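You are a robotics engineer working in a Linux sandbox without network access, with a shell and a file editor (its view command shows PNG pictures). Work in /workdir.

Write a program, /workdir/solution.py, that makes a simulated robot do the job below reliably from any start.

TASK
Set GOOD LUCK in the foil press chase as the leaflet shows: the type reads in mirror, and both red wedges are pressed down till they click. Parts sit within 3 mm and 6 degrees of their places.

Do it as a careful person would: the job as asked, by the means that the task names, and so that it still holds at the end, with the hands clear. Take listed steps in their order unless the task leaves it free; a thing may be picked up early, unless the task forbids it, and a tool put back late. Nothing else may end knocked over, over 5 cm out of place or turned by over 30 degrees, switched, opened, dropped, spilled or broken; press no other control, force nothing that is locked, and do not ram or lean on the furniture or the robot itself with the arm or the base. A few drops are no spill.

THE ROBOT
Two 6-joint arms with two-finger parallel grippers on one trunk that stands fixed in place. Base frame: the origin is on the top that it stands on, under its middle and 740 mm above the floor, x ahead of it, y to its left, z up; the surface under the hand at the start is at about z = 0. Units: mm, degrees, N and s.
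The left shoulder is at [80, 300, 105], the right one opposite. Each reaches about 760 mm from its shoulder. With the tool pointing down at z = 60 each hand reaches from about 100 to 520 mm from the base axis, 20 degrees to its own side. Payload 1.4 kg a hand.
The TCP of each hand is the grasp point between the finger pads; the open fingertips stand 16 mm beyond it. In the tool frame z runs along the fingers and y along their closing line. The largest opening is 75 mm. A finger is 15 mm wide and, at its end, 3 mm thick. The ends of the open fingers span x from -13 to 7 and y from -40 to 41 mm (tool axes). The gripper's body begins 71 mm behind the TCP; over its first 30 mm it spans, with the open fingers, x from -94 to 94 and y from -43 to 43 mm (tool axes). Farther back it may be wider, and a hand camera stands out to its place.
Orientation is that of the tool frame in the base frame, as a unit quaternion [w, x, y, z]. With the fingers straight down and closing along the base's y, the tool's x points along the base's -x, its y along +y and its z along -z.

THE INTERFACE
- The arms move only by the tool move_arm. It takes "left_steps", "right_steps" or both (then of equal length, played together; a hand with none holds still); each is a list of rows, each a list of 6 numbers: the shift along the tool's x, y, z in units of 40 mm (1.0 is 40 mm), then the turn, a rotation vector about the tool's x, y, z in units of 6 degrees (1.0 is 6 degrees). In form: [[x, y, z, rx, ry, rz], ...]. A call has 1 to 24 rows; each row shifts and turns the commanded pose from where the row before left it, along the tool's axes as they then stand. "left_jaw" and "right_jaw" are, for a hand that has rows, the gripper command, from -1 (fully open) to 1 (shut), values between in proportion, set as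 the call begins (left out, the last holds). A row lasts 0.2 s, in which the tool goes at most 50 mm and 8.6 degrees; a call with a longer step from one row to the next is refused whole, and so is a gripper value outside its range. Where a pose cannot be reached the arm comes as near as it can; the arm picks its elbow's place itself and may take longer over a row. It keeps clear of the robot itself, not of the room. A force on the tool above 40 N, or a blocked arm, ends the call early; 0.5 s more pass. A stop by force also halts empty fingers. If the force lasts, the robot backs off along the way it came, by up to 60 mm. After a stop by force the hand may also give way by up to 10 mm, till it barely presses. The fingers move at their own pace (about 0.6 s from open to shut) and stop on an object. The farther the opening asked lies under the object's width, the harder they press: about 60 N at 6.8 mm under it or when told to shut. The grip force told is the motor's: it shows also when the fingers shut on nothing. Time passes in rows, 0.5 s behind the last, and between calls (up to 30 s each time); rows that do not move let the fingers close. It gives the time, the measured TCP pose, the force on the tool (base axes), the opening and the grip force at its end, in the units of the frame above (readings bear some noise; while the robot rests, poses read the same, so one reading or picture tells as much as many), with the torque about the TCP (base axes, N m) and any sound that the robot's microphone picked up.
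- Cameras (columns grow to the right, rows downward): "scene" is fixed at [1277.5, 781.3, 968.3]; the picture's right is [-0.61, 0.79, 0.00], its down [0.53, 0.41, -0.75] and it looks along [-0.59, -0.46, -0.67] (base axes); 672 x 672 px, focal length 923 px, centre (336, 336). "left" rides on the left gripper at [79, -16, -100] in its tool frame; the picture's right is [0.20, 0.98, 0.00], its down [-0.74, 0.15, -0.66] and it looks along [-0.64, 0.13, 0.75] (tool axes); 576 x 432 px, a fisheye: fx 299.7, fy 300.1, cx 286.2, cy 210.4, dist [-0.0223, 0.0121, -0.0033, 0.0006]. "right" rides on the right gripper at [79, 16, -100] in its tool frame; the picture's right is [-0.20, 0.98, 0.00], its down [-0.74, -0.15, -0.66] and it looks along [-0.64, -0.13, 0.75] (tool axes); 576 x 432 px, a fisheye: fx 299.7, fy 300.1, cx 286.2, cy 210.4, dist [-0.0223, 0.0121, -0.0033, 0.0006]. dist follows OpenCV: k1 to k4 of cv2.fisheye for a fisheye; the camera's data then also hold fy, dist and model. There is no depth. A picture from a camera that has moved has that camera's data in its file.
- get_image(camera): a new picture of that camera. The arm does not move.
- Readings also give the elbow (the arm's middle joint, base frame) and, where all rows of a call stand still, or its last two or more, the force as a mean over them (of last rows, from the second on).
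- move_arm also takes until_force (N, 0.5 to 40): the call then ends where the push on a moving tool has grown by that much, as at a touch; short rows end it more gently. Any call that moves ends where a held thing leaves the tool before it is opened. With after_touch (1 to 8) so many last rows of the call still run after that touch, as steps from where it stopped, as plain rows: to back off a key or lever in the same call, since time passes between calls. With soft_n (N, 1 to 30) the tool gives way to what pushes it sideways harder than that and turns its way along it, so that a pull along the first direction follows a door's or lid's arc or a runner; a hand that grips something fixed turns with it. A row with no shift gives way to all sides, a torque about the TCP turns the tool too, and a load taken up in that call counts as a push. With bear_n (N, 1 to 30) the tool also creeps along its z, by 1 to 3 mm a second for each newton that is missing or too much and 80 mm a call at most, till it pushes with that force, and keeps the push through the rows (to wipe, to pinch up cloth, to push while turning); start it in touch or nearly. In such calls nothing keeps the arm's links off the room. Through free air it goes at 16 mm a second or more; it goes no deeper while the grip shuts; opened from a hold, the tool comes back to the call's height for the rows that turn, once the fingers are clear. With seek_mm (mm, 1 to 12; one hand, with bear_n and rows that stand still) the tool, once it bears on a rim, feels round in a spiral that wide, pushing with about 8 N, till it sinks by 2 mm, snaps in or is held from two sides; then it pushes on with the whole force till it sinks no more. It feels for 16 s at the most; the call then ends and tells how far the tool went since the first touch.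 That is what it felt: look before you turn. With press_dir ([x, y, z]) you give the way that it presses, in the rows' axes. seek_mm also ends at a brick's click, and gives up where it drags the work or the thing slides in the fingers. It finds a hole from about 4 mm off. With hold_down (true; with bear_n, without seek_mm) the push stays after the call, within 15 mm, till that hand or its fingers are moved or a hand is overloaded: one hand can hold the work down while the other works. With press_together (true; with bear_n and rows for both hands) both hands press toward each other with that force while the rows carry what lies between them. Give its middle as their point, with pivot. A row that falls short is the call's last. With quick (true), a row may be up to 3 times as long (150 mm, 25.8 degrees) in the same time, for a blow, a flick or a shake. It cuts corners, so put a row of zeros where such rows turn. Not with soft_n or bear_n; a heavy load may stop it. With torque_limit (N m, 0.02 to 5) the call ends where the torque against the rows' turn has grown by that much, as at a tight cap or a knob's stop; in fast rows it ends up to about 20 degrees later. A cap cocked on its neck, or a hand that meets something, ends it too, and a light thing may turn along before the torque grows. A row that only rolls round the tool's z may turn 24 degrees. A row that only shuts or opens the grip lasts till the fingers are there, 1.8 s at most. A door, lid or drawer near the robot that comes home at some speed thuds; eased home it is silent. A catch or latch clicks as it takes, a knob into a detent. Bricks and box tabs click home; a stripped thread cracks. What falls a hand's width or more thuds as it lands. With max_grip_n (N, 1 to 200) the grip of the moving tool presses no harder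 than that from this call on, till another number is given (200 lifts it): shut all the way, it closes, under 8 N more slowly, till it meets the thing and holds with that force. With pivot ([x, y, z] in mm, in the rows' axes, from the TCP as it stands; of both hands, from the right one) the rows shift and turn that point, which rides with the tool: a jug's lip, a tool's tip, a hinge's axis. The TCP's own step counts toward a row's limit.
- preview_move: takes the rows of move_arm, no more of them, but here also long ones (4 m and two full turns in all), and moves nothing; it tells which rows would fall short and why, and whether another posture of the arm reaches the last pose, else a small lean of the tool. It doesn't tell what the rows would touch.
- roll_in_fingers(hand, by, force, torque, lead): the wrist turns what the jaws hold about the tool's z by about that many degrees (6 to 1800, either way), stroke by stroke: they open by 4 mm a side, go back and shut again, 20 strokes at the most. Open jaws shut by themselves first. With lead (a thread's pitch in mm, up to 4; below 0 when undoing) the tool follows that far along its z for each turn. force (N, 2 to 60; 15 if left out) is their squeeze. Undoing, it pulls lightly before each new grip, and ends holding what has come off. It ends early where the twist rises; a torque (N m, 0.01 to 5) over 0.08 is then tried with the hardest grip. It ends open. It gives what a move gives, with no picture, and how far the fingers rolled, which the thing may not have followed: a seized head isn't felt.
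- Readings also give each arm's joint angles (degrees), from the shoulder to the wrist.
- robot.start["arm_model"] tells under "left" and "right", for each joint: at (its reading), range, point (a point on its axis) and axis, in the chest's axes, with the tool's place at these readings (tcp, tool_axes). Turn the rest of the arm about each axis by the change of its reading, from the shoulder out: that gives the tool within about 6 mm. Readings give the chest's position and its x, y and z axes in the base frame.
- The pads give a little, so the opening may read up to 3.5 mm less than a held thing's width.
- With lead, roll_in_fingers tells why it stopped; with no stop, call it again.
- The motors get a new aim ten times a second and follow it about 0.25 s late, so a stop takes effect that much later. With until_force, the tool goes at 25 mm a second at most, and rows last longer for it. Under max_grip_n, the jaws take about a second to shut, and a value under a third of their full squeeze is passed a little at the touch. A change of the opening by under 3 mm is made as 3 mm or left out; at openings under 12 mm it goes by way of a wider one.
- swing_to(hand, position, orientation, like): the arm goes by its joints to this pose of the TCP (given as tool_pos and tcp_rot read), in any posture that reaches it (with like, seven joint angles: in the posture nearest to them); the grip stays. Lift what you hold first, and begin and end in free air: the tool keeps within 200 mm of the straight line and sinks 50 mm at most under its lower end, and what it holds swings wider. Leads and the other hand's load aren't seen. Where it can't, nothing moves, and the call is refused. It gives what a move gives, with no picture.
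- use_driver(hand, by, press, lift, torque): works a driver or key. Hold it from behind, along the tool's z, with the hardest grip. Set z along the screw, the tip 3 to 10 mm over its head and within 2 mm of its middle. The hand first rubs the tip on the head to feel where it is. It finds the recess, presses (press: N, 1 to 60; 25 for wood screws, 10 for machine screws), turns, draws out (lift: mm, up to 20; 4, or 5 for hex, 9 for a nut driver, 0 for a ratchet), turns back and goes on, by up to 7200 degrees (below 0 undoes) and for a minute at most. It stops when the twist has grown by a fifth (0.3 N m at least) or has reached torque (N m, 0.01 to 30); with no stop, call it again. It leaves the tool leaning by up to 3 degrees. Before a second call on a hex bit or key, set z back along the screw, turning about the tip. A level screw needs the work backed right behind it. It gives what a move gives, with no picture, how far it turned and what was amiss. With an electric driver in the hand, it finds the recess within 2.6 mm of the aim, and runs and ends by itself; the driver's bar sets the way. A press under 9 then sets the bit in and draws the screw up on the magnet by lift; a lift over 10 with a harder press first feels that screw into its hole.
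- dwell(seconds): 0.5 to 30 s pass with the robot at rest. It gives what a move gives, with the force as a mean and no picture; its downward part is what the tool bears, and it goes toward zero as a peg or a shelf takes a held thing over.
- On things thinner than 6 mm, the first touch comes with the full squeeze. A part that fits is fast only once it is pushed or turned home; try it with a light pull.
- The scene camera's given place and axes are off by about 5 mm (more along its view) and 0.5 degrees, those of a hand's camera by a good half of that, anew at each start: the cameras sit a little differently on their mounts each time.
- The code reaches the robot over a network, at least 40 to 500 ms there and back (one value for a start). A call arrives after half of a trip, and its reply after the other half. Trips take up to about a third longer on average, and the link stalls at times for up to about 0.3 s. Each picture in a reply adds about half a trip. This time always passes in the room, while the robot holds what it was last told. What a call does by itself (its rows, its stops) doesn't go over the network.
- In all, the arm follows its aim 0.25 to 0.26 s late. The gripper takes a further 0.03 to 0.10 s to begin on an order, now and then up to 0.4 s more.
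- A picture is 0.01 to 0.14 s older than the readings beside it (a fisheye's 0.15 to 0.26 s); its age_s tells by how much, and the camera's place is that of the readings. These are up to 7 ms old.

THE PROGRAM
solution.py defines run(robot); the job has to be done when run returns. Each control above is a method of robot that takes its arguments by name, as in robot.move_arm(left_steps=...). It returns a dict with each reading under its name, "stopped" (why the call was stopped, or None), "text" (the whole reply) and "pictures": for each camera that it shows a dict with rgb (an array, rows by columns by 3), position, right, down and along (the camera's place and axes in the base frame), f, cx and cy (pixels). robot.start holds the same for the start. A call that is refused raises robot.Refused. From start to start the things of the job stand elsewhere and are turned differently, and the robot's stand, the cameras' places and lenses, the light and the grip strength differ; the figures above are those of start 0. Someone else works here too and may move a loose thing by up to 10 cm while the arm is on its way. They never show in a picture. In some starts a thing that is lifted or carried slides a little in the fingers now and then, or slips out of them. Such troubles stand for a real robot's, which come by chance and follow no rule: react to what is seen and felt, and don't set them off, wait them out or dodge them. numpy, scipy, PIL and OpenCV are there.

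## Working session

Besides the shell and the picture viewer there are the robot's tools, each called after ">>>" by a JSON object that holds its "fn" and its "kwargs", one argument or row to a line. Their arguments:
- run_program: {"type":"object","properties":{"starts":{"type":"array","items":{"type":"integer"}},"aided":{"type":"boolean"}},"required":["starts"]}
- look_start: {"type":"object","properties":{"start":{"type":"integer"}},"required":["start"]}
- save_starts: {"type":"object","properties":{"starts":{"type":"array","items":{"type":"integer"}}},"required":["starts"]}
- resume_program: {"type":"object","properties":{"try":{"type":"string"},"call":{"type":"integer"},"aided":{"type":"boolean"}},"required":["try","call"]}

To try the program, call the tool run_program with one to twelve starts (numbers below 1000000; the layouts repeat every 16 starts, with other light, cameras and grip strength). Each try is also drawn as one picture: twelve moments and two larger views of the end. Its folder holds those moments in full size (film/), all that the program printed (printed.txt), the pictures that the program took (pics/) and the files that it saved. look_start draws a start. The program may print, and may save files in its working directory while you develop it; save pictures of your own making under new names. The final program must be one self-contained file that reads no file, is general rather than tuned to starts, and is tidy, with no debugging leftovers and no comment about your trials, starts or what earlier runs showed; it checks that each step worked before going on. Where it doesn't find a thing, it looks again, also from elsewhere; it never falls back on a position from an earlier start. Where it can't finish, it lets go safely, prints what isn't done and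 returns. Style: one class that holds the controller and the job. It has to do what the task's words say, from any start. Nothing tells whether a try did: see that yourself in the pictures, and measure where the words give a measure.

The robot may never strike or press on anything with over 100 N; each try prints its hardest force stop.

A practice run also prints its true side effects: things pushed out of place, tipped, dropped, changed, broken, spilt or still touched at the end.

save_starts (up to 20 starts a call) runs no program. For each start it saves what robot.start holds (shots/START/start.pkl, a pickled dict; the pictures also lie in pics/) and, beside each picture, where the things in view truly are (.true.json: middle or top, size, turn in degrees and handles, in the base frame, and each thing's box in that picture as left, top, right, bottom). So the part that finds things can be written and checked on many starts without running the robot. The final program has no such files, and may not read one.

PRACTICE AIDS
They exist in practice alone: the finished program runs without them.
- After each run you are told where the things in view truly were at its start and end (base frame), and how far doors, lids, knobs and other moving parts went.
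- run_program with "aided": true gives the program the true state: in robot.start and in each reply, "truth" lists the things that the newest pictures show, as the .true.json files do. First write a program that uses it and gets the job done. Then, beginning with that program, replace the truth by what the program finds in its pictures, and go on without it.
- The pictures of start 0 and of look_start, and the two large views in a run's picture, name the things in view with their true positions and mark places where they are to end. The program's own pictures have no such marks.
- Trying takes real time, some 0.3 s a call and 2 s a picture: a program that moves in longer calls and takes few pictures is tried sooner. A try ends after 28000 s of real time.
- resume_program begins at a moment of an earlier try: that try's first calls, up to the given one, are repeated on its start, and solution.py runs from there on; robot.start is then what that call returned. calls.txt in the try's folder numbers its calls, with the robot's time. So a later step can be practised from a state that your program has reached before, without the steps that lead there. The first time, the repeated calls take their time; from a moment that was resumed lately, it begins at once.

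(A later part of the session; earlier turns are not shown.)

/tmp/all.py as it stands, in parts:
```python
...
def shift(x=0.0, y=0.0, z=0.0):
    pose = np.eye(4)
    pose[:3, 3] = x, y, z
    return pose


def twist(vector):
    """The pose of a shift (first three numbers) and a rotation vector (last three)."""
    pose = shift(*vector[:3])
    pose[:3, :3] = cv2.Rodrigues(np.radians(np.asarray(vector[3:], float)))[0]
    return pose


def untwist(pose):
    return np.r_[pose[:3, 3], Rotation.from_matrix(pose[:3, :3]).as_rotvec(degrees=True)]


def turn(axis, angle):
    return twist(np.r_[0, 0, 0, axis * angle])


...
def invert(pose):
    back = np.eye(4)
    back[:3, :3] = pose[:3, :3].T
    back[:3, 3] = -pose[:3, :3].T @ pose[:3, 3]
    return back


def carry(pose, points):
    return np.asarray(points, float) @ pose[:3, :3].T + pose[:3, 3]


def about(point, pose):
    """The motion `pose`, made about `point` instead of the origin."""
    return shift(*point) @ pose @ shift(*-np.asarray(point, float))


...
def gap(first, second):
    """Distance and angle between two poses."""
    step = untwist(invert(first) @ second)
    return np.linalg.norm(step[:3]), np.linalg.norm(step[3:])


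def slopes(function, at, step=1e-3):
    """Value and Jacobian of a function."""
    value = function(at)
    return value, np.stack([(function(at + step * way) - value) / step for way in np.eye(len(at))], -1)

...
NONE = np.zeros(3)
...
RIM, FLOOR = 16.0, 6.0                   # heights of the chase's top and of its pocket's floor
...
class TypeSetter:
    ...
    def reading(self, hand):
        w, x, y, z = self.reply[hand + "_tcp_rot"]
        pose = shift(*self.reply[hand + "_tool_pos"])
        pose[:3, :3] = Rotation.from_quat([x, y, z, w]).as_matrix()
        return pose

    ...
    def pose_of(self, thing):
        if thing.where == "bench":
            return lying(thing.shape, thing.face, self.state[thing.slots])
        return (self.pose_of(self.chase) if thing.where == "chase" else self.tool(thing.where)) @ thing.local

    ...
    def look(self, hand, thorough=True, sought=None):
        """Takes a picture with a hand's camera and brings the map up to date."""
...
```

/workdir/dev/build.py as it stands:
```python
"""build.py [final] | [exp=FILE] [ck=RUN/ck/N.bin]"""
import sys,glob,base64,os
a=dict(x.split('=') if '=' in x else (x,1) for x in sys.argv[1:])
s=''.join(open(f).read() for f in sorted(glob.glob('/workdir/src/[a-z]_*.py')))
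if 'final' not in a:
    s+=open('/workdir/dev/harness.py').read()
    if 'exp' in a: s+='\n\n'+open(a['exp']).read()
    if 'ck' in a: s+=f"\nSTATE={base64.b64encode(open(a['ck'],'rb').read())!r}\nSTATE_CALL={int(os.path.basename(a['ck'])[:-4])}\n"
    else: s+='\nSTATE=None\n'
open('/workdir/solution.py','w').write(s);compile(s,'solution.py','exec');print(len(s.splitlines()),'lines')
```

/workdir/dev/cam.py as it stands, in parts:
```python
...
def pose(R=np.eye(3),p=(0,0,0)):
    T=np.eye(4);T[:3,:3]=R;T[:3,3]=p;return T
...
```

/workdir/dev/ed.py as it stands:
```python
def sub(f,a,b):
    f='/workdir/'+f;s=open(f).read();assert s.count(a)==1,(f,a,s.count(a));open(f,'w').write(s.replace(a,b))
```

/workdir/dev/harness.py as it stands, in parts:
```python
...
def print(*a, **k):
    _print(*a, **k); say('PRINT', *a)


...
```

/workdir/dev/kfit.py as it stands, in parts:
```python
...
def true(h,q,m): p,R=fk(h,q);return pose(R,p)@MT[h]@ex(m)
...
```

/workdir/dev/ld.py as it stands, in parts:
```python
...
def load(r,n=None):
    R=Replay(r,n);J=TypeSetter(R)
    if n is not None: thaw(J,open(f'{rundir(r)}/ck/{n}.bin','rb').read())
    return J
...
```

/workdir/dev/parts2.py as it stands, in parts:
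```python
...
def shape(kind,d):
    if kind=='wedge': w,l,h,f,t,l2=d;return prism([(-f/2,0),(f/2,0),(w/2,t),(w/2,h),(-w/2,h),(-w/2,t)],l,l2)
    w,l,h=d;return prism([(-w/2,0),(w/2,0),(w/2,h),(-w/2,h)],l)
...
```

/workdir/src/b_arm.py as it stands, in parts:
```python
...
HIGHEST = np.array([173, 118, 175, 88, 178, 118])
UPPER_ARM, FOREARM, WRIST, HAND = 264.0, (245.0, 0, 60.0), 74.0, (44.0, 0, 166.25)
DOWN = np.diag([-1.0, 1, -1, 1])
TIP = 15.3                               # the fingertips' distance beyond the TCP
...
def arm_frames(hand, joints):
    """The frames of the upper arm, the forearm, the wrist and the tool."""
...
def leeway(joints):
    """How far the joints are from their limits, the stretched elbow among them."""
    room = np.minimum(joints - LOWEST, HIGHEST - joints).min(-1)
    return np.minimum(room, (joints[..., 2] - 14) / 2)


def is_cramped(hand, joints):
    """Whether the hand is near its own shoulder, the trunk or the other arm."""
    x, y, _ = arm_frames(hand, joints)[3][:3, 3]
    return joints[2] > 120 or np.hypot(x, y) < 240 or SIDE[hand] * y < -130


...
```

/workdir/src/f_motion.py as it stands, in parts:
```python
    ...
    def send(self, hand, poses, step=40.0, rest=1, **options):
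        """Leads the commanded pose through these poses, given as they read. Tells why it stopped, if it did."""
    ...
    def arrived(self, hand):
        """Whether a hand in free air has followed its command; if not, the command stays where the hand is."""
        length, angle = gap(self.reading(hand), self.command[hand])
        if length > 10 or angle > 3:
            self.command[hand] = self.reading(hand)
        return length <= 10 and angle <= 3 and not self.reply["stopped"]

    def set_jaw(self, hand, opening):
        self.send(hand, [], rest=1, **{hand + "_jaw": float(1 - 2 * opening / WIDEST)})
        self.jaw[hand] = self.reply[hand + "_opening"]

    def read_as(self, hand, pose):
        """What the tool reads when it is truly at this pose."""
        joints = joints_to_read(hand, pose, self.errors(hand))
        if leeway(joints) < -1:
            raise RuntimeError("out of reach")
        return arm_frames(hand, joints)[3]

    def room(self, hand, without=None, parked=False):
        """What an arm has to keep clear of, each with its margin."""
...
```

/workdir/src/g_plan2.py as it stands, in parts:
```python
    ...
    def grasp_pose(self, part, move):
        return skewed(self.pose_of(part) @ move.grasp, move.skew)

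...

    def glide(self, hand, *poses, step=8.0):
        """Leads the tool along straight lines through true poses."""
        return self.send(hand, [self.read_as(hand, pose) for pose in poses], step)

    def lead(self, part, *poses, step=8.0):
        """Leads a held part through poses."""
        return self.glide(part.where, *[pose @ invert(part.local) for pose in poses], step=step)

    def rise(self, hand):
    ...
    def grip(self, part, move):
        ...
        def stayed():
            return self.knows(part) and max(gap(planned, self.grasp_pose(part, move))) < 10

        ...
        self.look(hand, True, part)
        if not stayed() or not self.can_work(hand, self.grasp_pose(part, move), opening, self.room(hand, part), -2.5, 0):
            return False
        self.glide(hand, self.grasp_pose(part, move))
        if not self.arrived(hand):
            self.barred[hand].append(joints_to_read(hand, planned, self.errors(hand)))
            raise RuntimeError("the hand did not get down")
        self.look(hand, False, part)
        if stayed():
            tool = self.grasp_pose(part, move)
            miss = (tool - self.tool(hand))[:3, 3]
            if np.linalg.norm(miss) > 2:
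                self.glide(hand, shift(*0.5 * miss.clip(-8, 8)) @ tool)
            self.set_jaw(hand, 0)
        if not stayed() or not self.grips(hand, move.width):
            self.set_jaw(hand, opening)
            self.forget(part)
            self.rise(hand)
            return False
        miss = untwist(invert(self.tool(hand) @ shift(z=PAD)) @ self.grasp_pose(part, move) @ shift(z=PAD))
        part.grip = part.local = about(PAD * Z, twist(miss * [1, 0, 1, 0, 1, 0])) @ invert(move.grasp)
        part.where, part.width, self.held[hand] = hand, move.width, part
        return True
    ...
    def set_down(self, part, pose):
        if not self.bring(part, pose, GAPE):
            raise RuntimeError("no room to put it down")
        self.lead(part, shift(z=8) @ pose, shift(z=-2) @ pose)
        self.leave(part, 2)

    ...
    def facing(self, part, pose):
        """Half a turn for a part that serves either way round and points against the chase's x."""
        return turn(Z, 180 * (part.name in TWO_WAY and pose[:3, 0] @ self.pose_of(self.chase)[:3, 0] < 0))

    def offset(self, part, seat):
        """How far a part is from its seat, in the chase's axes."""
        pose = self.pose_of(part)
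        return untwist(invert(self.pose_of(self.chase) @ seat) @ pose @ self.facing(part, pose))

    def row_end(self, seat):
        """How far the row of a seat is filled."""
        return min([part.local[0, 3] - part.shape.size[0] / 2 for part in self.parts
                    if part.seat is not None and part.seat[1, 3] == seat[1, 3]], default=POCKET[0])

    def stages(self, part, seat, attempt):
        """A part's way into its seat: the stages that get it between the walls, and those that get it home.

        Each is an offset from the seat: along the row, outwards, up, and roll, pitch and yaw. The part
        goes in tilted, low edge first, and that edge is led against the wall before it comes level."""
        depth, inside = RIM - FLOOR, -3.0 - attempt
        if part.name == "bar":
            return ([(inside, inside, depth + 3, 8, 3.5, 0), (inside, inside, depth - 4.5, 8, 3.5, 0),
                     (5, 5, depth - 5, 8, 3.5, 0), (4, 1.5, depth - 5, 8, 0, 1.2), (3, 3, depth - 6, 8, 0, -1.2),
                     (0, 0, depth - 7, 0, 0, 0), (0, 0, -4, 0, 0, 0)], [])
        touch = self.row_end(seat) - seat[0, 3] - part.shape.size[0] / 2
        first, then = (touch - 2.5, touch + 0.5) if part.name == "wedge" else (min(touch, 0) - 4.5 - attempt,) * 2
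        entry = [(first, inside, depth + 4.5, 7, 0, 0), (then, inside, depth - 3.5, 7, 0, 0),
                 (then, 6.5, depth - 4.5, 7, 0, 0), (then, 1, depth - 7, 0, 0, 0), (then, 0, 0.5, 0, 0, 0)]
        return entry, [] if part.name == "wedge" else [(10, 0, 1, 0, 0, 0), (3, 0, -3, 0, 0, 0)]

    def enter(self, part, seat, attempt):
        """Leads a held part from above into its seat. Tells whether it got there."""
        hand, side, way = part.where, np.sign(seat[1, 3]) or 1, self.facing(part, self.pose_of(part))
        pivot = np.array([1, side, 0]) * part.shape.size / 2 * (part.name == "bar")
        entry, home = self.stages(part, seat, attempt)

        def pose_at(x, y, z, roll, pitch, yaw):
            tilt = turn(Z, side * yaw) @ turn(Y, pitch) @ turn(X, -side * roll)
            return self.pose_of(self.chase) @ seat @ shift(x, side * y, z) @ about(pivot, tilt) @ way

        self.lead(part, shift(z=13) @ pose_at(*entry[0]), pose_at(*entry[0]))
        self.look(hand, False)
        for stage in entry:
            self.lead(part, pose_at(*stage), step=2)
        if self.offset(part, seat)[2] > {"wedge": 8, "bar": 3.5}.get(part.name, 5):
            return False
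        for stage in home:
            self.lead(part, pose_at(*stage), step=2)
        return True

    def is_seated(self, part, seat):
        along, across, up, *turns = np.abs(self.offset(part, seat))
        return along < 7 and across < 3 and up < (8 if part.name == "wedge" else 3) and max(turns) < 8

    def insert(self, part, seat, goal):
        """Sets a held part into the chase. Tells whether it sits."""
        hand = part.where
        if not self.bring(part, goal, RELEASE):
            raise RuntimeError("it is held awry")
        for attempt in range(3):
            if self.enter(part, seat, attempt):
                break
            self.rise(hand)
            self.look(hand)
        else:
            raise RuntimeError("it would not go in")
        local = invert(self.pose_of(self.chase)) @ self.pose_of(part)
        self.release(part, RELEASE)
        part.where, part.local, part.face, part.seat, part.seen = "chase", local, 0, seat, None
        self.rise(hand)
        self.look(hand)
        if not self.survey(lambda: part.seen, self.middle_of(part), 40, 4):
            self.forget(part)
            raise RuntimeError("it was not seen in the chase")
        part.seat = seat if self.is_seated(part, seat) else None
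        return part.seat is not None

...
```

```bash
cd /workdir && ls dev runs | head -120 | tr '\n' ' '; echo; cat dev/t_reg.py; echo ------; cat dev/t_k2.py; echo -----; cat dev/t_c.py; echo ----; cat dev/ld.py; cat dev/py; cat dev/tr.sh; cat dev/ed.py; cat dev/x4.py
```

```text
dev: W12.pkl build.py cam.py dbg.py ed.py exbase.py fing.py fit0.py harness.py ims.pkl kdata.pkl kfit.py kfit2.py kfit3.py kin.py ld.py lib.py m0.png m1.png m2.png m3.png mont.py obs12.pkl p3.py parts.py parts007.pkl parts2.py poses004.pkl py raw.py selfc.py selfc2.py selfc3.py show.py side.py t_a.py t_c.py t_fix.py t_hard.py t_k.py t_k2.py t_k3.py t_k4.py t_k5.py t_l.py t_l2.py t_leaf.py t_look.py t_plan.py t_reg.py t_scene.py t_sp.py t_w.py t_x.py t_y.py tr.sh tune.py tune2.py v.py x1.py x2.py x3.py x4.py x5.py x6.py  runs: 002_start1 003_start12 004_start12 005_start12 006_start12 007_start12 008_start0 008_start1 008_start12 008_start15 009_start12 010_start12 011_start12 012_start12 013_start12 014_start12 015_start12 016_start12 017_start12 018_start16 018_start18 018_start20 018_start31 019_start33 019_start34 019_start35 019_start37 019_start38 019_start45 
import json
def say(*a,**k): pass
def overlay(*a,**k): pass
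def tname(t):
    n=t['name'].split();return n[1].upper() if n[0]=='letter' else n[-1]
for r in sys.argv[1:]:
    lay=int(rundir(r).split('start')[-1])%16
    T={(tname(t),*t['centre'][:2]) for c in('scene','left','right') for t in json.load(open(f'/workdir/shots/{lay}/pics/000_{c}.true.json'))['things']}
    ev=[];st=[];t0=time.time();k=0
    for n,J,hand,a in looks(r):
        old=list(J.parts);fresh=[p for p in old if p.where=='chase' and p.seat is None]
        for p in old:
            if p.where=='chase' and not any(p is o for o in fresh): p.seen=1
        v=J.look(hand,*a);k+=1
        for p in J.parts:
            m=J.middle_of(p)[:2]
            if not any(p is o for o in old) and p.name!='block':
                near=[t for t in T if np.hypot(*(m-t[1:]))<18]
                if not near or near[0][0]!=p.name: ev.append(f'{n}:+{p.name}{p.face}{m.round().astype(int)}'+(f'is {near[0][0]}' if near else ''))
        for p in old:
            if not J.knows(p) and p.name!='block' and not any(o.name==p.name and np.linalg.norm(J.middle_of(o)-J.middle_of(p))<12 for o in J.parts): ev.append(f'{n}:-{p.name}{J.middle_of(p)[:2].round().astype(int)}')
        for p in fresh: st.append(f'{n}:{p.name}'+(str(J.offset(p,shift(*p.local[:2,3]*[1,0]+[0,22*np.sign(p.local[1,3])*(p.name!="bar")],6)).round(1)[1:]) if p.seen is v else ' unseen'))
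    print(r,k,round(time.time()-t0),*ev);print('   ',*st)
------
def rd(r,h):
    w,x,y,z=r[h+'_tcp_rot'];p=shift(*r[h+'_tool_pos']);p[:3,:3]=Rotation.from_quat([x,y,z,w]).as_matrix();return p
im=np.full((250*6,1800,3),255,np.uint8);row=0
for run,h in [('019_start34','right'),('019_start37','right'),('019_start38','right'),('019_start35','right'),('019_start45','left'),('019_start33','left')]:
    R=Replay(run);cmd=rd(R.log[0][2],h);y0=125+250*row;row+=1;last=None
    cv2.line(im,(0,y0),(1800,y0),(0,0,0));cv2.putText(im,run+h,(3,y0-100),0,.6,(0,0,0))
    for d in (-10,-5,5,10): cv2.line(im,(0,y0+10*d),(1800,y0+10*d),(220,220,220))
    for n,(nm,k,r) in enumerate(R.log):
        if nm!='move_arm' or isinstance(r,tuple) or h+'_steps' not in k: continue
        for q in k[h+'_steps']: cmd=cmd@twist(np.array(q)*[40,40,40,6,6,6])
        if r['stopped']: cmd=rd(r,h);cv2.line(im,(2*n,y0-100),(2*n,y0+100),(255,0,255))
        e=(rd(r,h)-cmd)[:3,3]
        for v,c in zip(e,((0,0,255),(0,160,0),(255,0,0))): cv2.circle(im,(2*n,int(y0-10*np.clip(v,-12,12))),2,c,-1)
        if 'short' in r['text'] or 'reach' in r['text']: cv2.line(im,(2*n,y0-100),(2*n,y0+100),(0,200,200));print(run,n,r['text'][:200])
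for n in range(0,900,100): cv2.putText(im,str(n),(2*n,1495),0,.5,(0,0,0))
cv2.imwrite('/workdir/dev/m0.png',im)
print(R.log[20][2]['text'] if R.log[20][0]=='move_arm' else R.log[21][2]['text'])
-----
R=Replay(sys.argv[1])
for n in range(int(sys.argv[2]),int(sys.argv[3])+1):
    nm,k,r=R.at(n)
    if nm=='move_arm':
        h='left' if 'left_steps' in k else 'right'
        print(n,h[0],len(k[h+'_steps']),k.get(h+'_jaw',''),r['clock'],r[h+'_tool_pos'],r[h+'_wrist_force'],r[h+'_opening'],r[h+'_gripper_force'],r['stopped'] or '',r.get('heard',''))
    else: print(n,nm)
----
import sys,glob,pickle,time
sys.path.insert(0,'/workdir/dev')
from mont import mont
open('/tmp/all.py','w').write(''.join(open(f).read() for f in sorted(glob.glob('/workdir/src/[a-z]_*.py'))));exec(compile(open('/tmp/all.py').read(),'/tmp/all.py','exec'))
_src=dict(globals())
exec(compile(open('/workdir/dev/harness.py').read(),'/workdir/dev/harness.py','exec'))
TRACE_FILE='/dev/stdout';DBG='/tmp/dbg'
print=_print
def say(*a,**k): print(*a)
def checkpoint(J): pass
def rundir(r): return sorted(glob.glob(f'/workdir/runs/{r}*'))[-1]
def unstrip(r):
    r=dict(r);r['pictures']={c:{**p,'rgb':cv2.imdecode(p['rgb'],1)} for c,p in r.get('pictures',{}).items()};return r
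class Replay:
    class Refused(Exception): pass
    def __init__(s,r,n=None):
        s.log=pickle.load(open(rundir(r)+'/log.pkl','rb'));s.start=unstrip(s.log[0][2])
        cks=[int(f.split('/')[-1][:-4]) for f in glob.glob(rundir(r)+'/ck/*.bin')]
        src=open(rundir(r)+'/solution.py').read()
        s.base=int(src.split('STATE_CALL=')[-1]) if 'STATE_CALL=' in src else 0
        s.n=s.base if n is None else n
    def at(s,n): return s.log[n-s.base]
    def __getattr__(s,name):
        def call(**k):
            s.n+=1;nm,kk,r=s.at(s.n)
            assert nm==name,(s.n,nm,name)
            return unstrip(r)
        return call
def load(r,n=None):
    R=Replay(r,n);J=TypeSetter(R)
    if n is not None: thaw(J,open(f'{rundir(r)}/ck/{n}.bin','rb').read())
    return J
def goto(J,n):
    """takes the readings of the last move before call n"""
    k=n-1
    while J.robot.at(k)[0] in ('get_image','preview_move'): k-=1
    J.take_reply(J.robot.at(k)[2]);J.robot.n=n-1
    for h in SIDE: J.jaw[h]=J.reply[h+'_opening']

def looks(r):
    """yields (n, J, hand, args) with J as it was before each look"""
    global SAVE_LOOKS
    SAVE_LOOKS=False
    R=Replay(r);J=TypeSetter(R)
    for n,(blob,hand,a) in pickle.load(open(rundir(r)+'/looks.pkl','rb')).items():
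        thaw(J,blob);R.n=n-1;R.log[n-R.base]
        yield n,J,hand,[(J.parts[x[0]] if x else None) if isinstance(x,list) else x for x in a]
#!/bin/bash
# runs a script with ld.py loaded, output capped
f=$1; shift; (echo "exec(open('/workdir/dev/ld.py').read())"; cat $f) > /tmp/_run_$$.py
python /tmp/_run_$$.py "$@" > /tmp/_out_$$.txt 2> /tmp/_err_$$.txt; cut -c1-${W:-200} /tmp/_out_$$.txt | ${T:-head} -n ${N:-60}; tail -n 6 /tmp/_err_$$.txt | cut -c1-200; rm -f /tmp/_run_$$.py /tmp/_out_$$.txt /tmp/_err_$$.txt
#!/bin/bash
# tr.sh [run-prefix] [grep-pattern] : trace without the map dump, at most $N lines
d=$(ls -d /workdir/runs/${1}* | tail -1); echo $d; grep -v -E '^    \S+ (bench|chase) [0-9]|^    (left|right|chase) \[|checkpoint' $d/trace.txt | grep -E "${2:-.}" | cut -c1-${W:-170} | ${T:-head} -n ${N:-70}
def sub(f,a,b):
    f='/workdir/'+f;s=open(f).read();assert s.count(a)==1,(f,a,s.count(a));open(f,'w').write(s.replace(a,b))
def experiment(J):
    for name, seat in seats()[10:]:
        J.set_part(name, seat)
    checkpoint(J)
```

```bash
cd /workdir && cat dev/t_k5.py; echo ----; cat dev/t_k4.py | head -40; dev/py dev/t_k2.py | head -30
```

```text
def rd(r,h):
    w,x,y,z=r[h+'_tcp_rot'];p=shift(*r[h+'_tool_pos']);p[:3,:3]=Rotation.from_quat([x,y,z,w]).as_matrix();return p
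S=np.array([40,40,40,6,6,6.]);FS=np.arange(0,.6,.05)
from scipy.ndimage import median_filter
for run,h,end in [('019_start33','right',440),('019_start34','right',560),('019_start35','right',840),('019_start37','right',750),('019_start38','right',440),('019_start45','left',370),('019_start37','left',750)]:
    R=Replay(run);cmd=rd(R.log[0][2],h);q=solve(h,cmd);lag=np.zeros((len(FS),6));E=[];L=[];K=[]
    for n,(nm,k,r) in enumerate(R.log[:end]):
        if nm!='move_arm' or isinstance(r,tuple) or h+'_steps' not in k: continue
        q0=q
        for row in k[h+'_steps']:
            cmd=cmd@twist(np.array(row)*S);q1=solve(h,cmd);lag=(lag-(q1-q)).clip(-FS[:,None],FS[:,None]);q=q1
        if r['stopped']: cmd=rd(r,h);q=solve(h,cmd)
        if r[h+'_tool_pos'][2]>55 and np.abs(q-q0).max()>1: E.append(solve(h,rd(r,h))-q);L.append(lag.copy())
    E=np.array(E);L=np.array(L);res=E[:,None]-L;res-=median_filter(res,(15,1,1));sd=np.sqrt(np.mean(res.clip(-1,1)**2,0))
    print(run,h,len(E),'raw',sd[0].round(2),'best',sd.min(0).round(2),'f',FS[sd.argmin(0)])
----
def rd(r,h):
    w,x,y,z=r[h+'_tcp_rot'];p=shift(*r[h+'_tool_pos']);p[:3,:3]=Rotation.from_quat([x,y,z,w]).as_matrix();return p
S=np.array([40,40,40,6,6,6.])
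def dz(t): return lambda q:twist(q*(np.abs(q)>t)*S)
H={'exact':lambda q:twist(q*S),'r2':lambda q:twist(q.round(2)*S),'r3':lambda q:twist(q.round(3)*S),'r4':lambda q:twist(q.round(4)*S),
 'dz.01':dz(.01),'dz.003':dz(.003),'dz.001':dz(.001),'dzrot':lambda q:twist(q*S*np.r_[1,1,1,[np.linalg.norm(q[3:])>.005]*3]),
 'rotfirst':lambda q:twist(np.r_[0,0,0,q[3:]*6])@shift(*q[:3]*40),'f32':lambda q:twist(np.float16(q)*S)}
for run,h,end in [('019_start34','right',560),('019_start37','right',750),('019_start38','right',440),('019_start45','left',370)]:
    R=Replay(run);out=[]
    for name,f in H.items():
        cmd=rd(R.log[0][2],h);E=[]
        for n,(nm,k,r) in enumerate(R.log[:end]):
            if nm!='move_arm' or isinstance(r,tuple) or h+'_steps' not in k: continue
            for q in k[h+'_steps']: cmd=cmd@f(np.array(q))
            if r['stopped']: cmd=rd(r,h)
            E.append(np.linalg.norm((rd(r,h)-cmd)[:3,3]))
        out.append(f'{name} {np.median(E[-80:]):.1f}')
    print(run,*out)
R=Replay('019_start37');h='right';cmd=rd(R.log[0][2],h)
for n,(nm,k,r) in enumerate(R.log[:340]):
    if nm!='move_arm' or h+'_steps' not in k: continue
    for q in k[h+'_steps']: cmd=cmd@twist(np.array(q)*S)
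    if n>245: print(n,len(k[h+'_steps']),(rd(r,h)-cmd)[:3,3].round(1),(solve(h,rd(r,h))-solve(h,cmd)).round(1),solve(h,cmd).round(),r[h+'_tool_pos'])
every row is in reach
```

View /workdir/dev/m0.png

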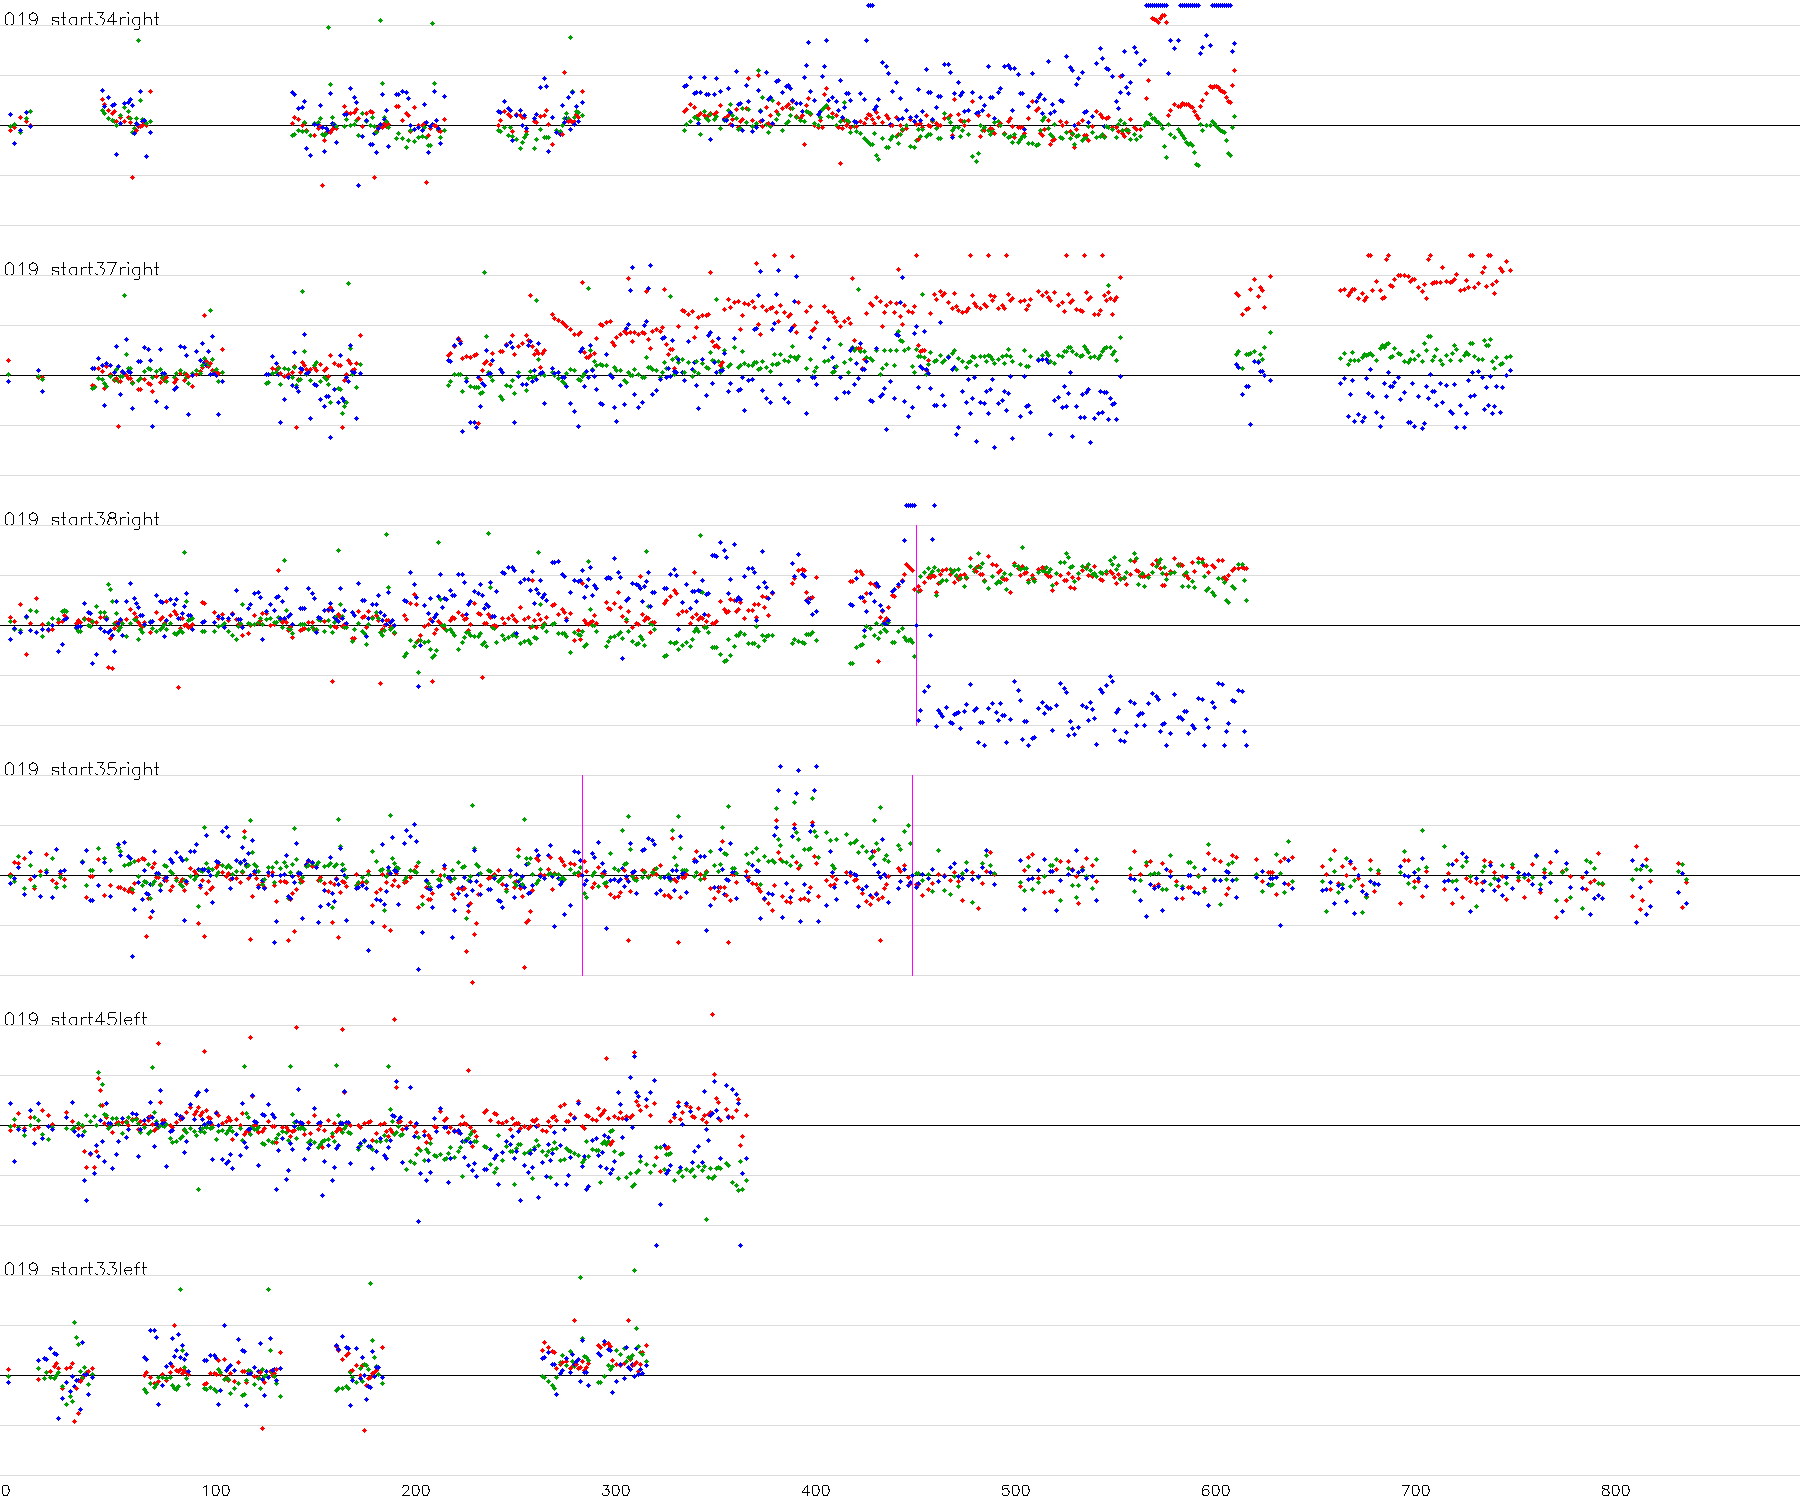

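```bash
cd /workdir && for d in runs/018* runs/019*; do echo -n "$(basename $d): "; grep -E '> enter|< enter|slipped|WIDE' $d/trace.txt | sed -E 's/.*> enter <([a-zA-Z]+)>.*/\1/; s/.*< enter True.*/+/; s/.*< enter False.*/-/; s/.*!! the (.*) slipped.*/[SLIP \1]/; s/.*raised.*//; s/.*held (\S+) .*WIDE/[WIDE \1]/' | tr -d '\n' | cut -c1-220; echo; done; N=24 dev/tr.sh 019_start33 'stage bar|stage G|stage wedge'
```

```text
018_start16: 
018_start18: bar+[WIDE spacer]spacer+

018_start20: bar+[WIDE spacer]spacer+[WIDE spacer]spacer+G-G-G+O+O+D+L-L-L-L+L-L-L-L+L+L+L+L+L+L+L+L+L+

018_start31: bar+[WIDE spacer]spacer+[WIDE spacer]spacer+G+O+O+D+[SLIP L]PRINT Stopped at the L: the L slipped out of the fingers. Not done: L, U, C, K, wedge, wedge

019_start33: bar+spacer+spacer+G+O+O+D+L+U+C+K+wedge-wedge+wedge+

019_start34: bar+spacer+spacer+G+O+O+D+L+U+C+K+wedge-wedge-wedge+wedge+

019_start35: bar+spacer+spacer+G+O+O+D+L+[SLIP U]U+C+K+K-K-K-K+[SLIP K]PRINT Stopped at the K: it would not go in, the K slipped out of the fingers, it was not found. Not done: K, wedge, wedge

019_start37: bar+spacer+spacer+G+O+O+D+L+U+U-U-U+U+U-U-U-U+U-U+U-U-U-U-U-U+C+K+wedge-wedge+wedge+wedge-wedge+

019_start38: bar+spacer+spacer+G+O+O+D+L+U+C+K+[SLIP wedge]wedge+

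019_start45: bar+spacer+spacer+G+O+O+D+L+U-U-U-U+C+

/workdir/runs/019_start33
    [33] stage bar at [ 0.2 -2.2 17.3 -7.8  2.9  0.4] F [ 0.3  0.8 -0.9] open 17.5
    [35] stage bar at [-0.6 -2.1 16.4 -7.8  2.9  0.3] F [-1.5 -0.5 -2.5] open 17.5
    [36] stage bar at [-0.1 -1.7 10.3 -7.6  2.8  0.2] F [ 0.3  0.  -0.8] open 17.5
    [37] stage bar at [-0.3  0.3  9.7 -8.6  4.9  0.2] F [-2.6 -2.2 -1.3] open 17.5
    [38] stage bar at [-0.1 -1.1  6.1 -8.3  1.8  0.7] F [ 1.3  0.1 -0.7] open 17.5
    [39] stage bar at [-0.4  0.4  5.3 -8.7  1.2 -0.3] F [ 0.9 -0.3 -0.4] open 17.5
    [40] stage bar at [-0.5 -1.1 -0.1 -1.   0.3 -0.1] F [ 1.1 -0.1 -1.1] open 17.5
    [41] stage bar at [ 0.4 -0.6 -0.5 -0.8  0.1 -0.1] F [2.4 1.7 2.6] open 17.5
    [127] stage G at [-3.9 -3.1 15.1 -6.8  0.2  0. ] F [ 3.8  2.4 -0.4] open 24.7
    [129] stage G at [-4.4 -3.2 14.8 -6.9  0.1 -0.1] F [-0.1 -0.9 -0.1] open 24.7
    [130] stage G at [-3.2 -2.6  9.5 -6.8 -0.1 -0.1] F [1.1 1.2 1. ] open 24.7
    [131] stage G at [-5.5  0.8  5.4 -7.9  0.5 -0. ] F [-0.1 -1.7 -2.3] open 24.7
    [132] stage G at [-4.7 -0.1  1.2 -0.8  0.5 -0. ] F [ 0.1  0.8 -0.6] open 24.7
    [133] stage G at [-4.7 -0.4  1.1 -0.6  0.4 -0.1] F [ 1.3  0.9 -0.1] open 24.7
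    [134] stage G at [ 0.8 -0.6  1.1 -0.5  1.8  0. ] F [-2.9 -0.4 -0.9] open 24.7
    [135] stage G at [ 0.2  0.3  0.7 -0.   1.   0.1] F [0.9 0.4 1.5] open 24.7
    [350] stage wedge at [-2.8 -1.9 13.7 -6.3 -0.4  0.2] F [-0.7 -0.  -0.3] open 24.2
    [352] stage wedge at [-2.2 -3.3 10.7 -6.8 -0.4  0.2] F [-1.3  0.6  0. ] open 24.2
    [353] stage wedge at [-2.3 -2.8 10.2 -6.4  0.2  0.1] F [-3.   1.4  2.8] open 24.2
    [354] stage wedge at [-1.7 -0.  10.4 -7.5  0.5  0.2] F [ 0.4 -2.8  1.8] open 24.2
    [355] stage wedge at [-2.2 -0.5  9.   0.   0.8  0.1] F [-2.   0.5  4.1] open 24.2
    [356] stage wedge at [-2.3 -0.8  8.7  0.1  1.   0.3] F [ 1.3 -0.7  2.9] open 24.2
    [359] stage wedge at [-2.4 -3.7 14.  -6.6 -0.3  0.1] F [-1.9  1.2 -0.6] open 24.2
    [361] stage wedge at [-2.5 -5.1 13.5 -6.8 -0.3  0.3] F [ 6.4 -3.4 -1.5] open 24.2
```

```bash
cd /workdir && cat > /tmp/e1.py <<'EOF'
exec(open('/workdir/dev/ed.py').read())
sub('src/b_arm.py','''def is_cramped(''','''def pushing(hand, joints, force):
    """The joint angles to aim at so that the soft arm, held at these, pushes with this force."""
    levers = slopes(lambda at: carry(arm_frames(hand, at)[3], TIP * Z), joints)[1]
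    aim = joints + np.degrees(np.degrees(force @ levers) / 1000 / STIFFNESS)
    while force.any() and leeway(aim) < min(1, leeway(joints) - 0.1):
        aim = joints + 0.8 * (aim - joints)
    return aim


def is_cramped(''')
sub('src/b_arm.py','''UPPER_ARM, FOREARM''','''STIFFNESS = np.array([80, 80, 80, 10, 10, 10])           # N m to the radian
UPPER_ARM, FOREARM''')
sub('src/f_motion.py','''        """Whether a hand in free air has followed its command; if not, the command stays where the hand is."""
        length, angle = gap(self.reading(hand), self.command[hand])
        if length > 10 or angle > 3:
            self.command[hand] = self.reading(hand)
        return length <= 10 and angle <= 3 and not self.reply["stopped"]
''','''        """Whether a hand in free air has followed its command. The command is known only as a sum of
        rows, so it is drawn towards the reading each time."""
        length, angle = gap(self.command[hand], self.reading(hand))
        followed = length < 10 and angle < 3
        lag = untwist(invert(self.command[hand]) @ self.reading(hand))
        self.command[hand] = self.command[hand] @ twist(lag * (0.5 if followed else 1))
        return followed and not self.reply["stopped"]
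''')
sub('src/f_motion.py','''    def read_as(self, hand, pose):
        """What the tool reads when it is truly at this pose."""
''','''    def read_as(self, hand, pose, force):
        """The command that brings the tool truly to this pose, and has it push there with this force."""
''')
sub('src/f_motion.py','''        return arm_frames(hand, joints)[3]

    def room''','''        return arm_frames(hand, pushing(hand, joints, force))[3]

    def room''')
sub('src/g_plan2.py','''    def glide(self, hand, *poses, step=8.0):
        """Leads the tool along straight lines through true poses."""
        return self.send(hand, [self.read_as(hand, pose) for pose in poses], step)

    def lead(self, part, *poses, step=8.0):
        """Leads a held part through poses."""
        return self.glide(part.where, *[pose @ invert(part.local) for pose in poses], step=step)
''','''    def glide(self, hand, *poses, step=8.0, force=NONE):
        """Leads the tool along straight lines through true poses."""
        return self.send(hand, [self.read_as(hand, pose, force) for pose in poses], step)

    def settle(self, hand, pose):
        """Leads the tool to a pose in free air, anew while friction leaves it off. Tells whether it followed."""
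        for _ in range(3):
            if gap(self.tool(hand), pose)[0] > 1.6:
                self.glide(hand, pose)
                if not self.arrived(hand):
                    return False
        return True

    def lead(self, part, *poses, **options):
        """Leads a held part through poses."""
        return self.glide(part.where, *[pose @ invert(part.local) for pose in poses], **options)
''')
sub('src/g_plan2.py','''        if stayed():
            tool = self.grasp_pose(part, move)
            miss = (tool - self.tool(hand))[:3, 3]
            if np.linalg.norm(miss) > 2:
                self.glide(hand, shift(*0.5 * miss.clip(-8, 8)) @ tool)
            self.set_jaw(hand, 0)
''','''        if stayed():
            self.settle(hand, self.grasp_pose(part, move))
            self.set_jaw(hand, 0)
''')
s=open('/workdir/src/g_plan2.py').read()
a=s.index('    def stages(');b=s.index('    def insert(')
s=s[:a]+'''    def stages(self, part, seat, attempt):
        """A part's way into its seat: the stages that get it between the walls, and those that get it home.

        Each is an offset from the seat (along the row, outwards, up), a roll, pitch and yaw, and a push.
        The part goes in tilted, low edge first, and that edge is led against the wall before it comes level."""
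        depth = RIM - FLOOR
        if part.name == "bar":
            inside = -3.0 - attempt
            return [(stage, (0, 0, 0)) for stage in (
                (inside, inside, depth + 3, 8, 3.5, 0), (inside, inside, depth - 4.5, 8, 3.5, 0),
                (5, 5, depth - 5, 8, 3.5, 0), (4, 1.5, depth - 5, 8, 0, 1.2), (3, 3, depth - 6, 8, 0, -1.2),
                (0, 0, depth - 7, 0, 0, 0), (0, 0, -4, 0, 0, 0))], []
        touch, inside = self.row_end(seat) - seat[0, 3] - part.shape.size[0] / 2, -4.0 - attempt / 2
        x = min(touch, 2.5) / 2 if part.name == "wedge" else min(touch, 0) - 4.5 - attempt
        entry = [((x, inside, depth + 4.5, 7, 0, 0), (0, 0, 0)), ((x, inside, depth - 1.5, 7, 0, 0), (0, 0, -2)),
                 ((x, 0.5, depth - 2, 7, 0, 0), (0, 3 + attempt / 2, -2)), ((x, 0, depth - 6, 4, 0, 0), (0, 1, -2.5)),
                 ((x, 0, 0, 0, 0, 0), (0, 0, -2))]
        home = [((0, 0, 0, 0, 0, 0), (3, 0, -0.5)), ((0, 0, 0, 0, 0, 0), (1, 0, -1.5))]
        return entry, [] if part.name == "wedge" else home

    def enter(self, part, seat, attempt):
        """Leads a held part from above into its seat. Tells whether it got there."""
        hand, side, way = part.where, np.sign(seat[1, 3]) or 1, self.facing(part, self.pose_of(part))
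        pivot = np.array([1, side, 0]) * part.shape.size / 2 * (part.name == "bar")
        entry, home = self.stages(part, seat, attempt)

        def pose_at(x, y, z, roll, pitch, yaw):
            tilt = turn(Z, side * yaw) @ turn(Y, pitch) @ turn(X, -side * roll)
            return self.pose_of(self.chase) @ seat @ shift(x, side * y, z) @ about(pivot, tilt) @ way

        def go_through(stages):
            for stage, (along, outwards, up) in stages:
                force = self.pose_of(self.chase)[:3, :3] @ (along, side * outwards, up)
                self.lead(part, pose_at(*stage), step=2.5, force=force)

        self.lead(part, shift(z=13) @ pose_at(*entry[0][0]), pose_at(*entry[0][0]))
        self.arrived(hand)
        self.look(hand, False)
        self.settle(hand, pose_at(*entry[0][0]) @ invert(part.local))
        go_through(entry[1:])
        _, across, up = self.offset(part, seat)[:3]
        if up > (4.5 if part.name == "wedge" else 3.5) or abs(across) > 3:
            return False
        go_through(home)
        return True

    def is_seated(self, part, seat):
        along, across, up, *turns = np.abs(self.offset(part, seat))
        return along < 7 and across < 2.5 and up < (6.5 if part.name == "wedge" else 5) and max(turns) < 8

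'''+s[b:]
open('/workdir/src/g_plan2.py','w').write(s)
sub('src/g_plan2.py','''        self.lead(part, shift(z=8) @ pose, shift(z=-2) @ pose)
''','''        self.lead(part, shift(z=8) @ pose)
        self.lead(part, pose, step=4, force=-1.5 * Z)
''')
EOF
python /tmp/e1.py && python dev/build.py; N=40 W=170 dev/tr.sh 019_start45 '.' >/dev/null; grep -n -E 'slipped' -B7 -A6 runs/019_start35/trace.txt | cut -c1-150 | head -16;  grep -n -E 'slipped' -B7 -A8 runs/019_start38/trace.txt | cut -c1-150 | head -18; grep -n -E 'slipped' -B7 -A2 runs/018_start31/trace.txt | cut -c1-150 | head -12
```

```text
1996 lines
317-[283] 470s > plan <U> [ 15.5 -22.    6. ]h0 0
318-[283] < plan <right lean -5 seats True n 1 skew 0 goal [ 337. -247.]> cpu 1.6
319-[284] 470s > grip <U> <right lean -5 seats True n 1 skew 0 goal [ 337. -247.]>
320-  [286] look right [ 400.  -121.6   63.3]h-60 C - O* U E D* O* K   0.5s
321-  [288] look right [ 399.4 -121.7   31. ]h-60 C - U   0.2s
322-[290] < grip True cpu 0.8
323-  [291] STOPPED stopped in row 5 (right hand): the held thing left the tool; the commanded pose is now the measured one
324:[291] !! the U slipped out of the fingers
325-[291] 482s > recover
326-[291] 482s > survey fn [ 401.18 -124.58   36.01] 90 8
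327-  [294] look right [ 320.2 -151.1  130. ]h-105 C L C G* spacer* O* E D* O* K NEW [('U', 0, 400, -126)]  0.8s
328-[294] < survey <U> cpu 0.9
329-[294] 486s > plan <U> [ 15.5 -22.    6. ]h0 0
330-[294] < plan <right lean -5 seats True n 1 skew 0 goal [ 337. -247.]> cpu 1.6
--
500-[445] 704s > plan <K> [-29.1 -22.    6. ]h0 0
457-[385] 592s > plan <wedge> [-51.  22.   6.]h0 0
458-[385] < plan None cpu 2.6
459-[387] 601s > grip <wedge> <left lean -40 seats False n 2 skew 0 goal [355. -75.]>
460-  [390] look left [382.  -96.6  49.7]h102 - L wedge   0.7s
461-  [392] look left [ 383.5 -131.9   17.6]h98 - -    0.1s
462-[393] < grip True cpu 1.0
463-  [394] STOPPED stopped in row 7 (left hand): the held thing left the tool; the commanded pose is now the measured one
464:[394] !! the wedge slipped out of the fingers
465-[394] 612s > recover
466-[394] 612s > survey fn [ 382.54 -125.78   42.8 ] 90 8
467-[394] < survey <wedge> cpu 0.0
468-[394] 612s > plan <wedge> [-51.  22.   6.]h0 0
469-[394] < plan None cpu 2.9
470-[394] 612s > plan <wedge> [-51.  22.   6.]h0 15
471-[394] < plan None cpu 3.2
472-[394] 612s > plan <wedge> [-51.  22.   6.]h0 -15
270-[278] < plan <left lean 15 seats False n 2 skew 0 goal [180.   0.]> cpu 1.4
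271-[280] 514s > pick <L> <left lean 15 seats False n 2 skew 0 goal [180.   0.]>
272-  [283] look left [432.4 101.5  60.8]h174 - L wedge L   0.4s
273-  [285] look left [432.3 101.6  23.9]h174 - - L   0.1s
274-[288] < pick True cpu 0.6
275-[288] 528s > set_down <L> [180.   0.   0.]h-150
276-  [290] STOPPED stopped in row 14 (left hand): the held thing left the tool; the commanded pose is now the measured one
277:[290] !! the L slipped out of the fingers
278:[290] ! set_down raised the L slipped out of the fingers
279-[290] 532s > recover
280-[290] 532s > survey fn [178.35   0.85  46.37] 90 8
--
```

```bash
cd /workdir && python - <<'EOF'
import json
d=json.load(open('shots/12/pics/000_scene.true.json'))
print(d.keys())
for t in d['things']: print({k:v for k,v in t.items() if k not in('box',)})
EOF
ls runs/019_start33; ls start0 start0/pics pics | head -30
```

```text
dict_keys(['time_s', 'things'])
{'name': 'line spacing bar', 'centre': [194.0, 108.0, 5.0], 'size': [129.0, 18.0, 10.0], 'yaw': -89.0, 'tilt': 0, 'foot_top_z': [0.0, 10.0]}
{'name': 'end spacer', 'centre': [258.0, -254.0, 10.0], 'size': [12.0, 25.0, 19.0], 'yaw': 103.0, 'tilt': 0, 'foot_top_z': [0.0, 19.0]}
{'name': 'letter g type block', 'centre': [123.0, 125.0, 12.0], 'size': [22.0, 25.0, 23.0], 'yaw': 86.0, 'tilt': 0, 'foot_top_z': [0.0, 23.0]}
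{'name': 'letter o type block', 'centre': [380.0, 276.0, 12.0], 'size': [23.0, 25.0, 23.0], 'yaw': -63.0, 'tilt': 0, 'foot_top_z': [0.0, 23.0]}
{'name': 'letter o type block', 'centre': [336.0, -297.0, 12.0], 'size': [23.0, 25.0, 23.0], 'yaw': 175.0, 'tilt': 0, 'foot_top_z': [0.0, 23.0]}
{'name': 'letter d type block', 'centre': [226.0, -138.0, 12.0], 'size': [21.0, 25.0, 23.0], 'yaw': 38.0, 'tilt': 0, 'foot_top_z': [0.0, 23.0]}
{'name': 'end spacer', 'centre': [305.0, 143.0, 10.0], 'size': [12.0, 25.0, 19.0], 'yaw': 33.0, 'tilt': 0, 'foot_top_z': [0.0, 19.0]}
{'name': 'letter l type block', 'centre': [226.0, -210.0, 12.0], 'size': [20.0, 25.0, 23.0], 'yaw': -44.0, 'tilt': 0, 'foot_top_z': [0.0, 23.0]}
{'name': 'letter u type block', 'centre': [392.0, -2.0, 12.0], 'size': [23.0, 25.0, 23.0], 'yaw': -164.0, 'tilt': 0, 'foot_top_z': [0.0, 23.0]}
{'name': 'letter c type block', 'centre': [139.0, 198.0, 12.0], 'size': [22.0, 25.0, 23.0], 'yaw': -12.0, 'tilt': 0, 'foot_top_z': [0.0, 23.0]}
{'name': 'letter k type block', 'centre': [223.0, 328.0, 12.0], 'size': [24.0, 25.0, 23.0], 'yaw': -169.0, 'tilt': 0, 'foot_top_z': [0.0, 23.0]}
{'name': 'locking wedge', 'centre': [378.0, -102.0, 7.0], 'size': [14.0, 25.0, 21.0], 'yaw': 116.0, 'tilt': 90, 'foot_top_z': [0.0, 14.0]}
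{'name': 'locking wedge', 'centre': [352.0, -193.0, 7.0], 'size': [14.0, 25.0, 21.0], 'yaw': 171.0, 'tilt': 90, 'foot_top_z': [0.0, 14.0]}
{'name': 'letter t type block', 'centre': [310.0, -220.0, 12.0], 'size': [22.0, 25.0, 23.0], 'yaw': -94.0, 'tilt': 0, 'foot_top_z': [0.0, 23.0]}
{'name': 'letter e type block', 'centre': [250.0, 160.0, 12.0], 'size': [20.0, 25.0, 23.0], 'yaw': -90.0, 'tilt': 0, 'foot_top_z': [0.0, 23.0]}
{'name': 'leaflet', 'centre': [554.0, 3.0, 133.0], 'size': [420.0, 193.0, 265.0], 'yaw': -83.0, 'tilt': 0, 'foot_top_z': [0.0, 265.0]}
calls.txt
ck
dbg
film
film.png
log.pkl
looks.pkl
pics
printed.txt
solution.py
trace.txt
pics:

start0:
pics

start0/pics:
000_left.json
000_left.png
000_right.json
000_right.png
000_scene.json
000_scene.png
```

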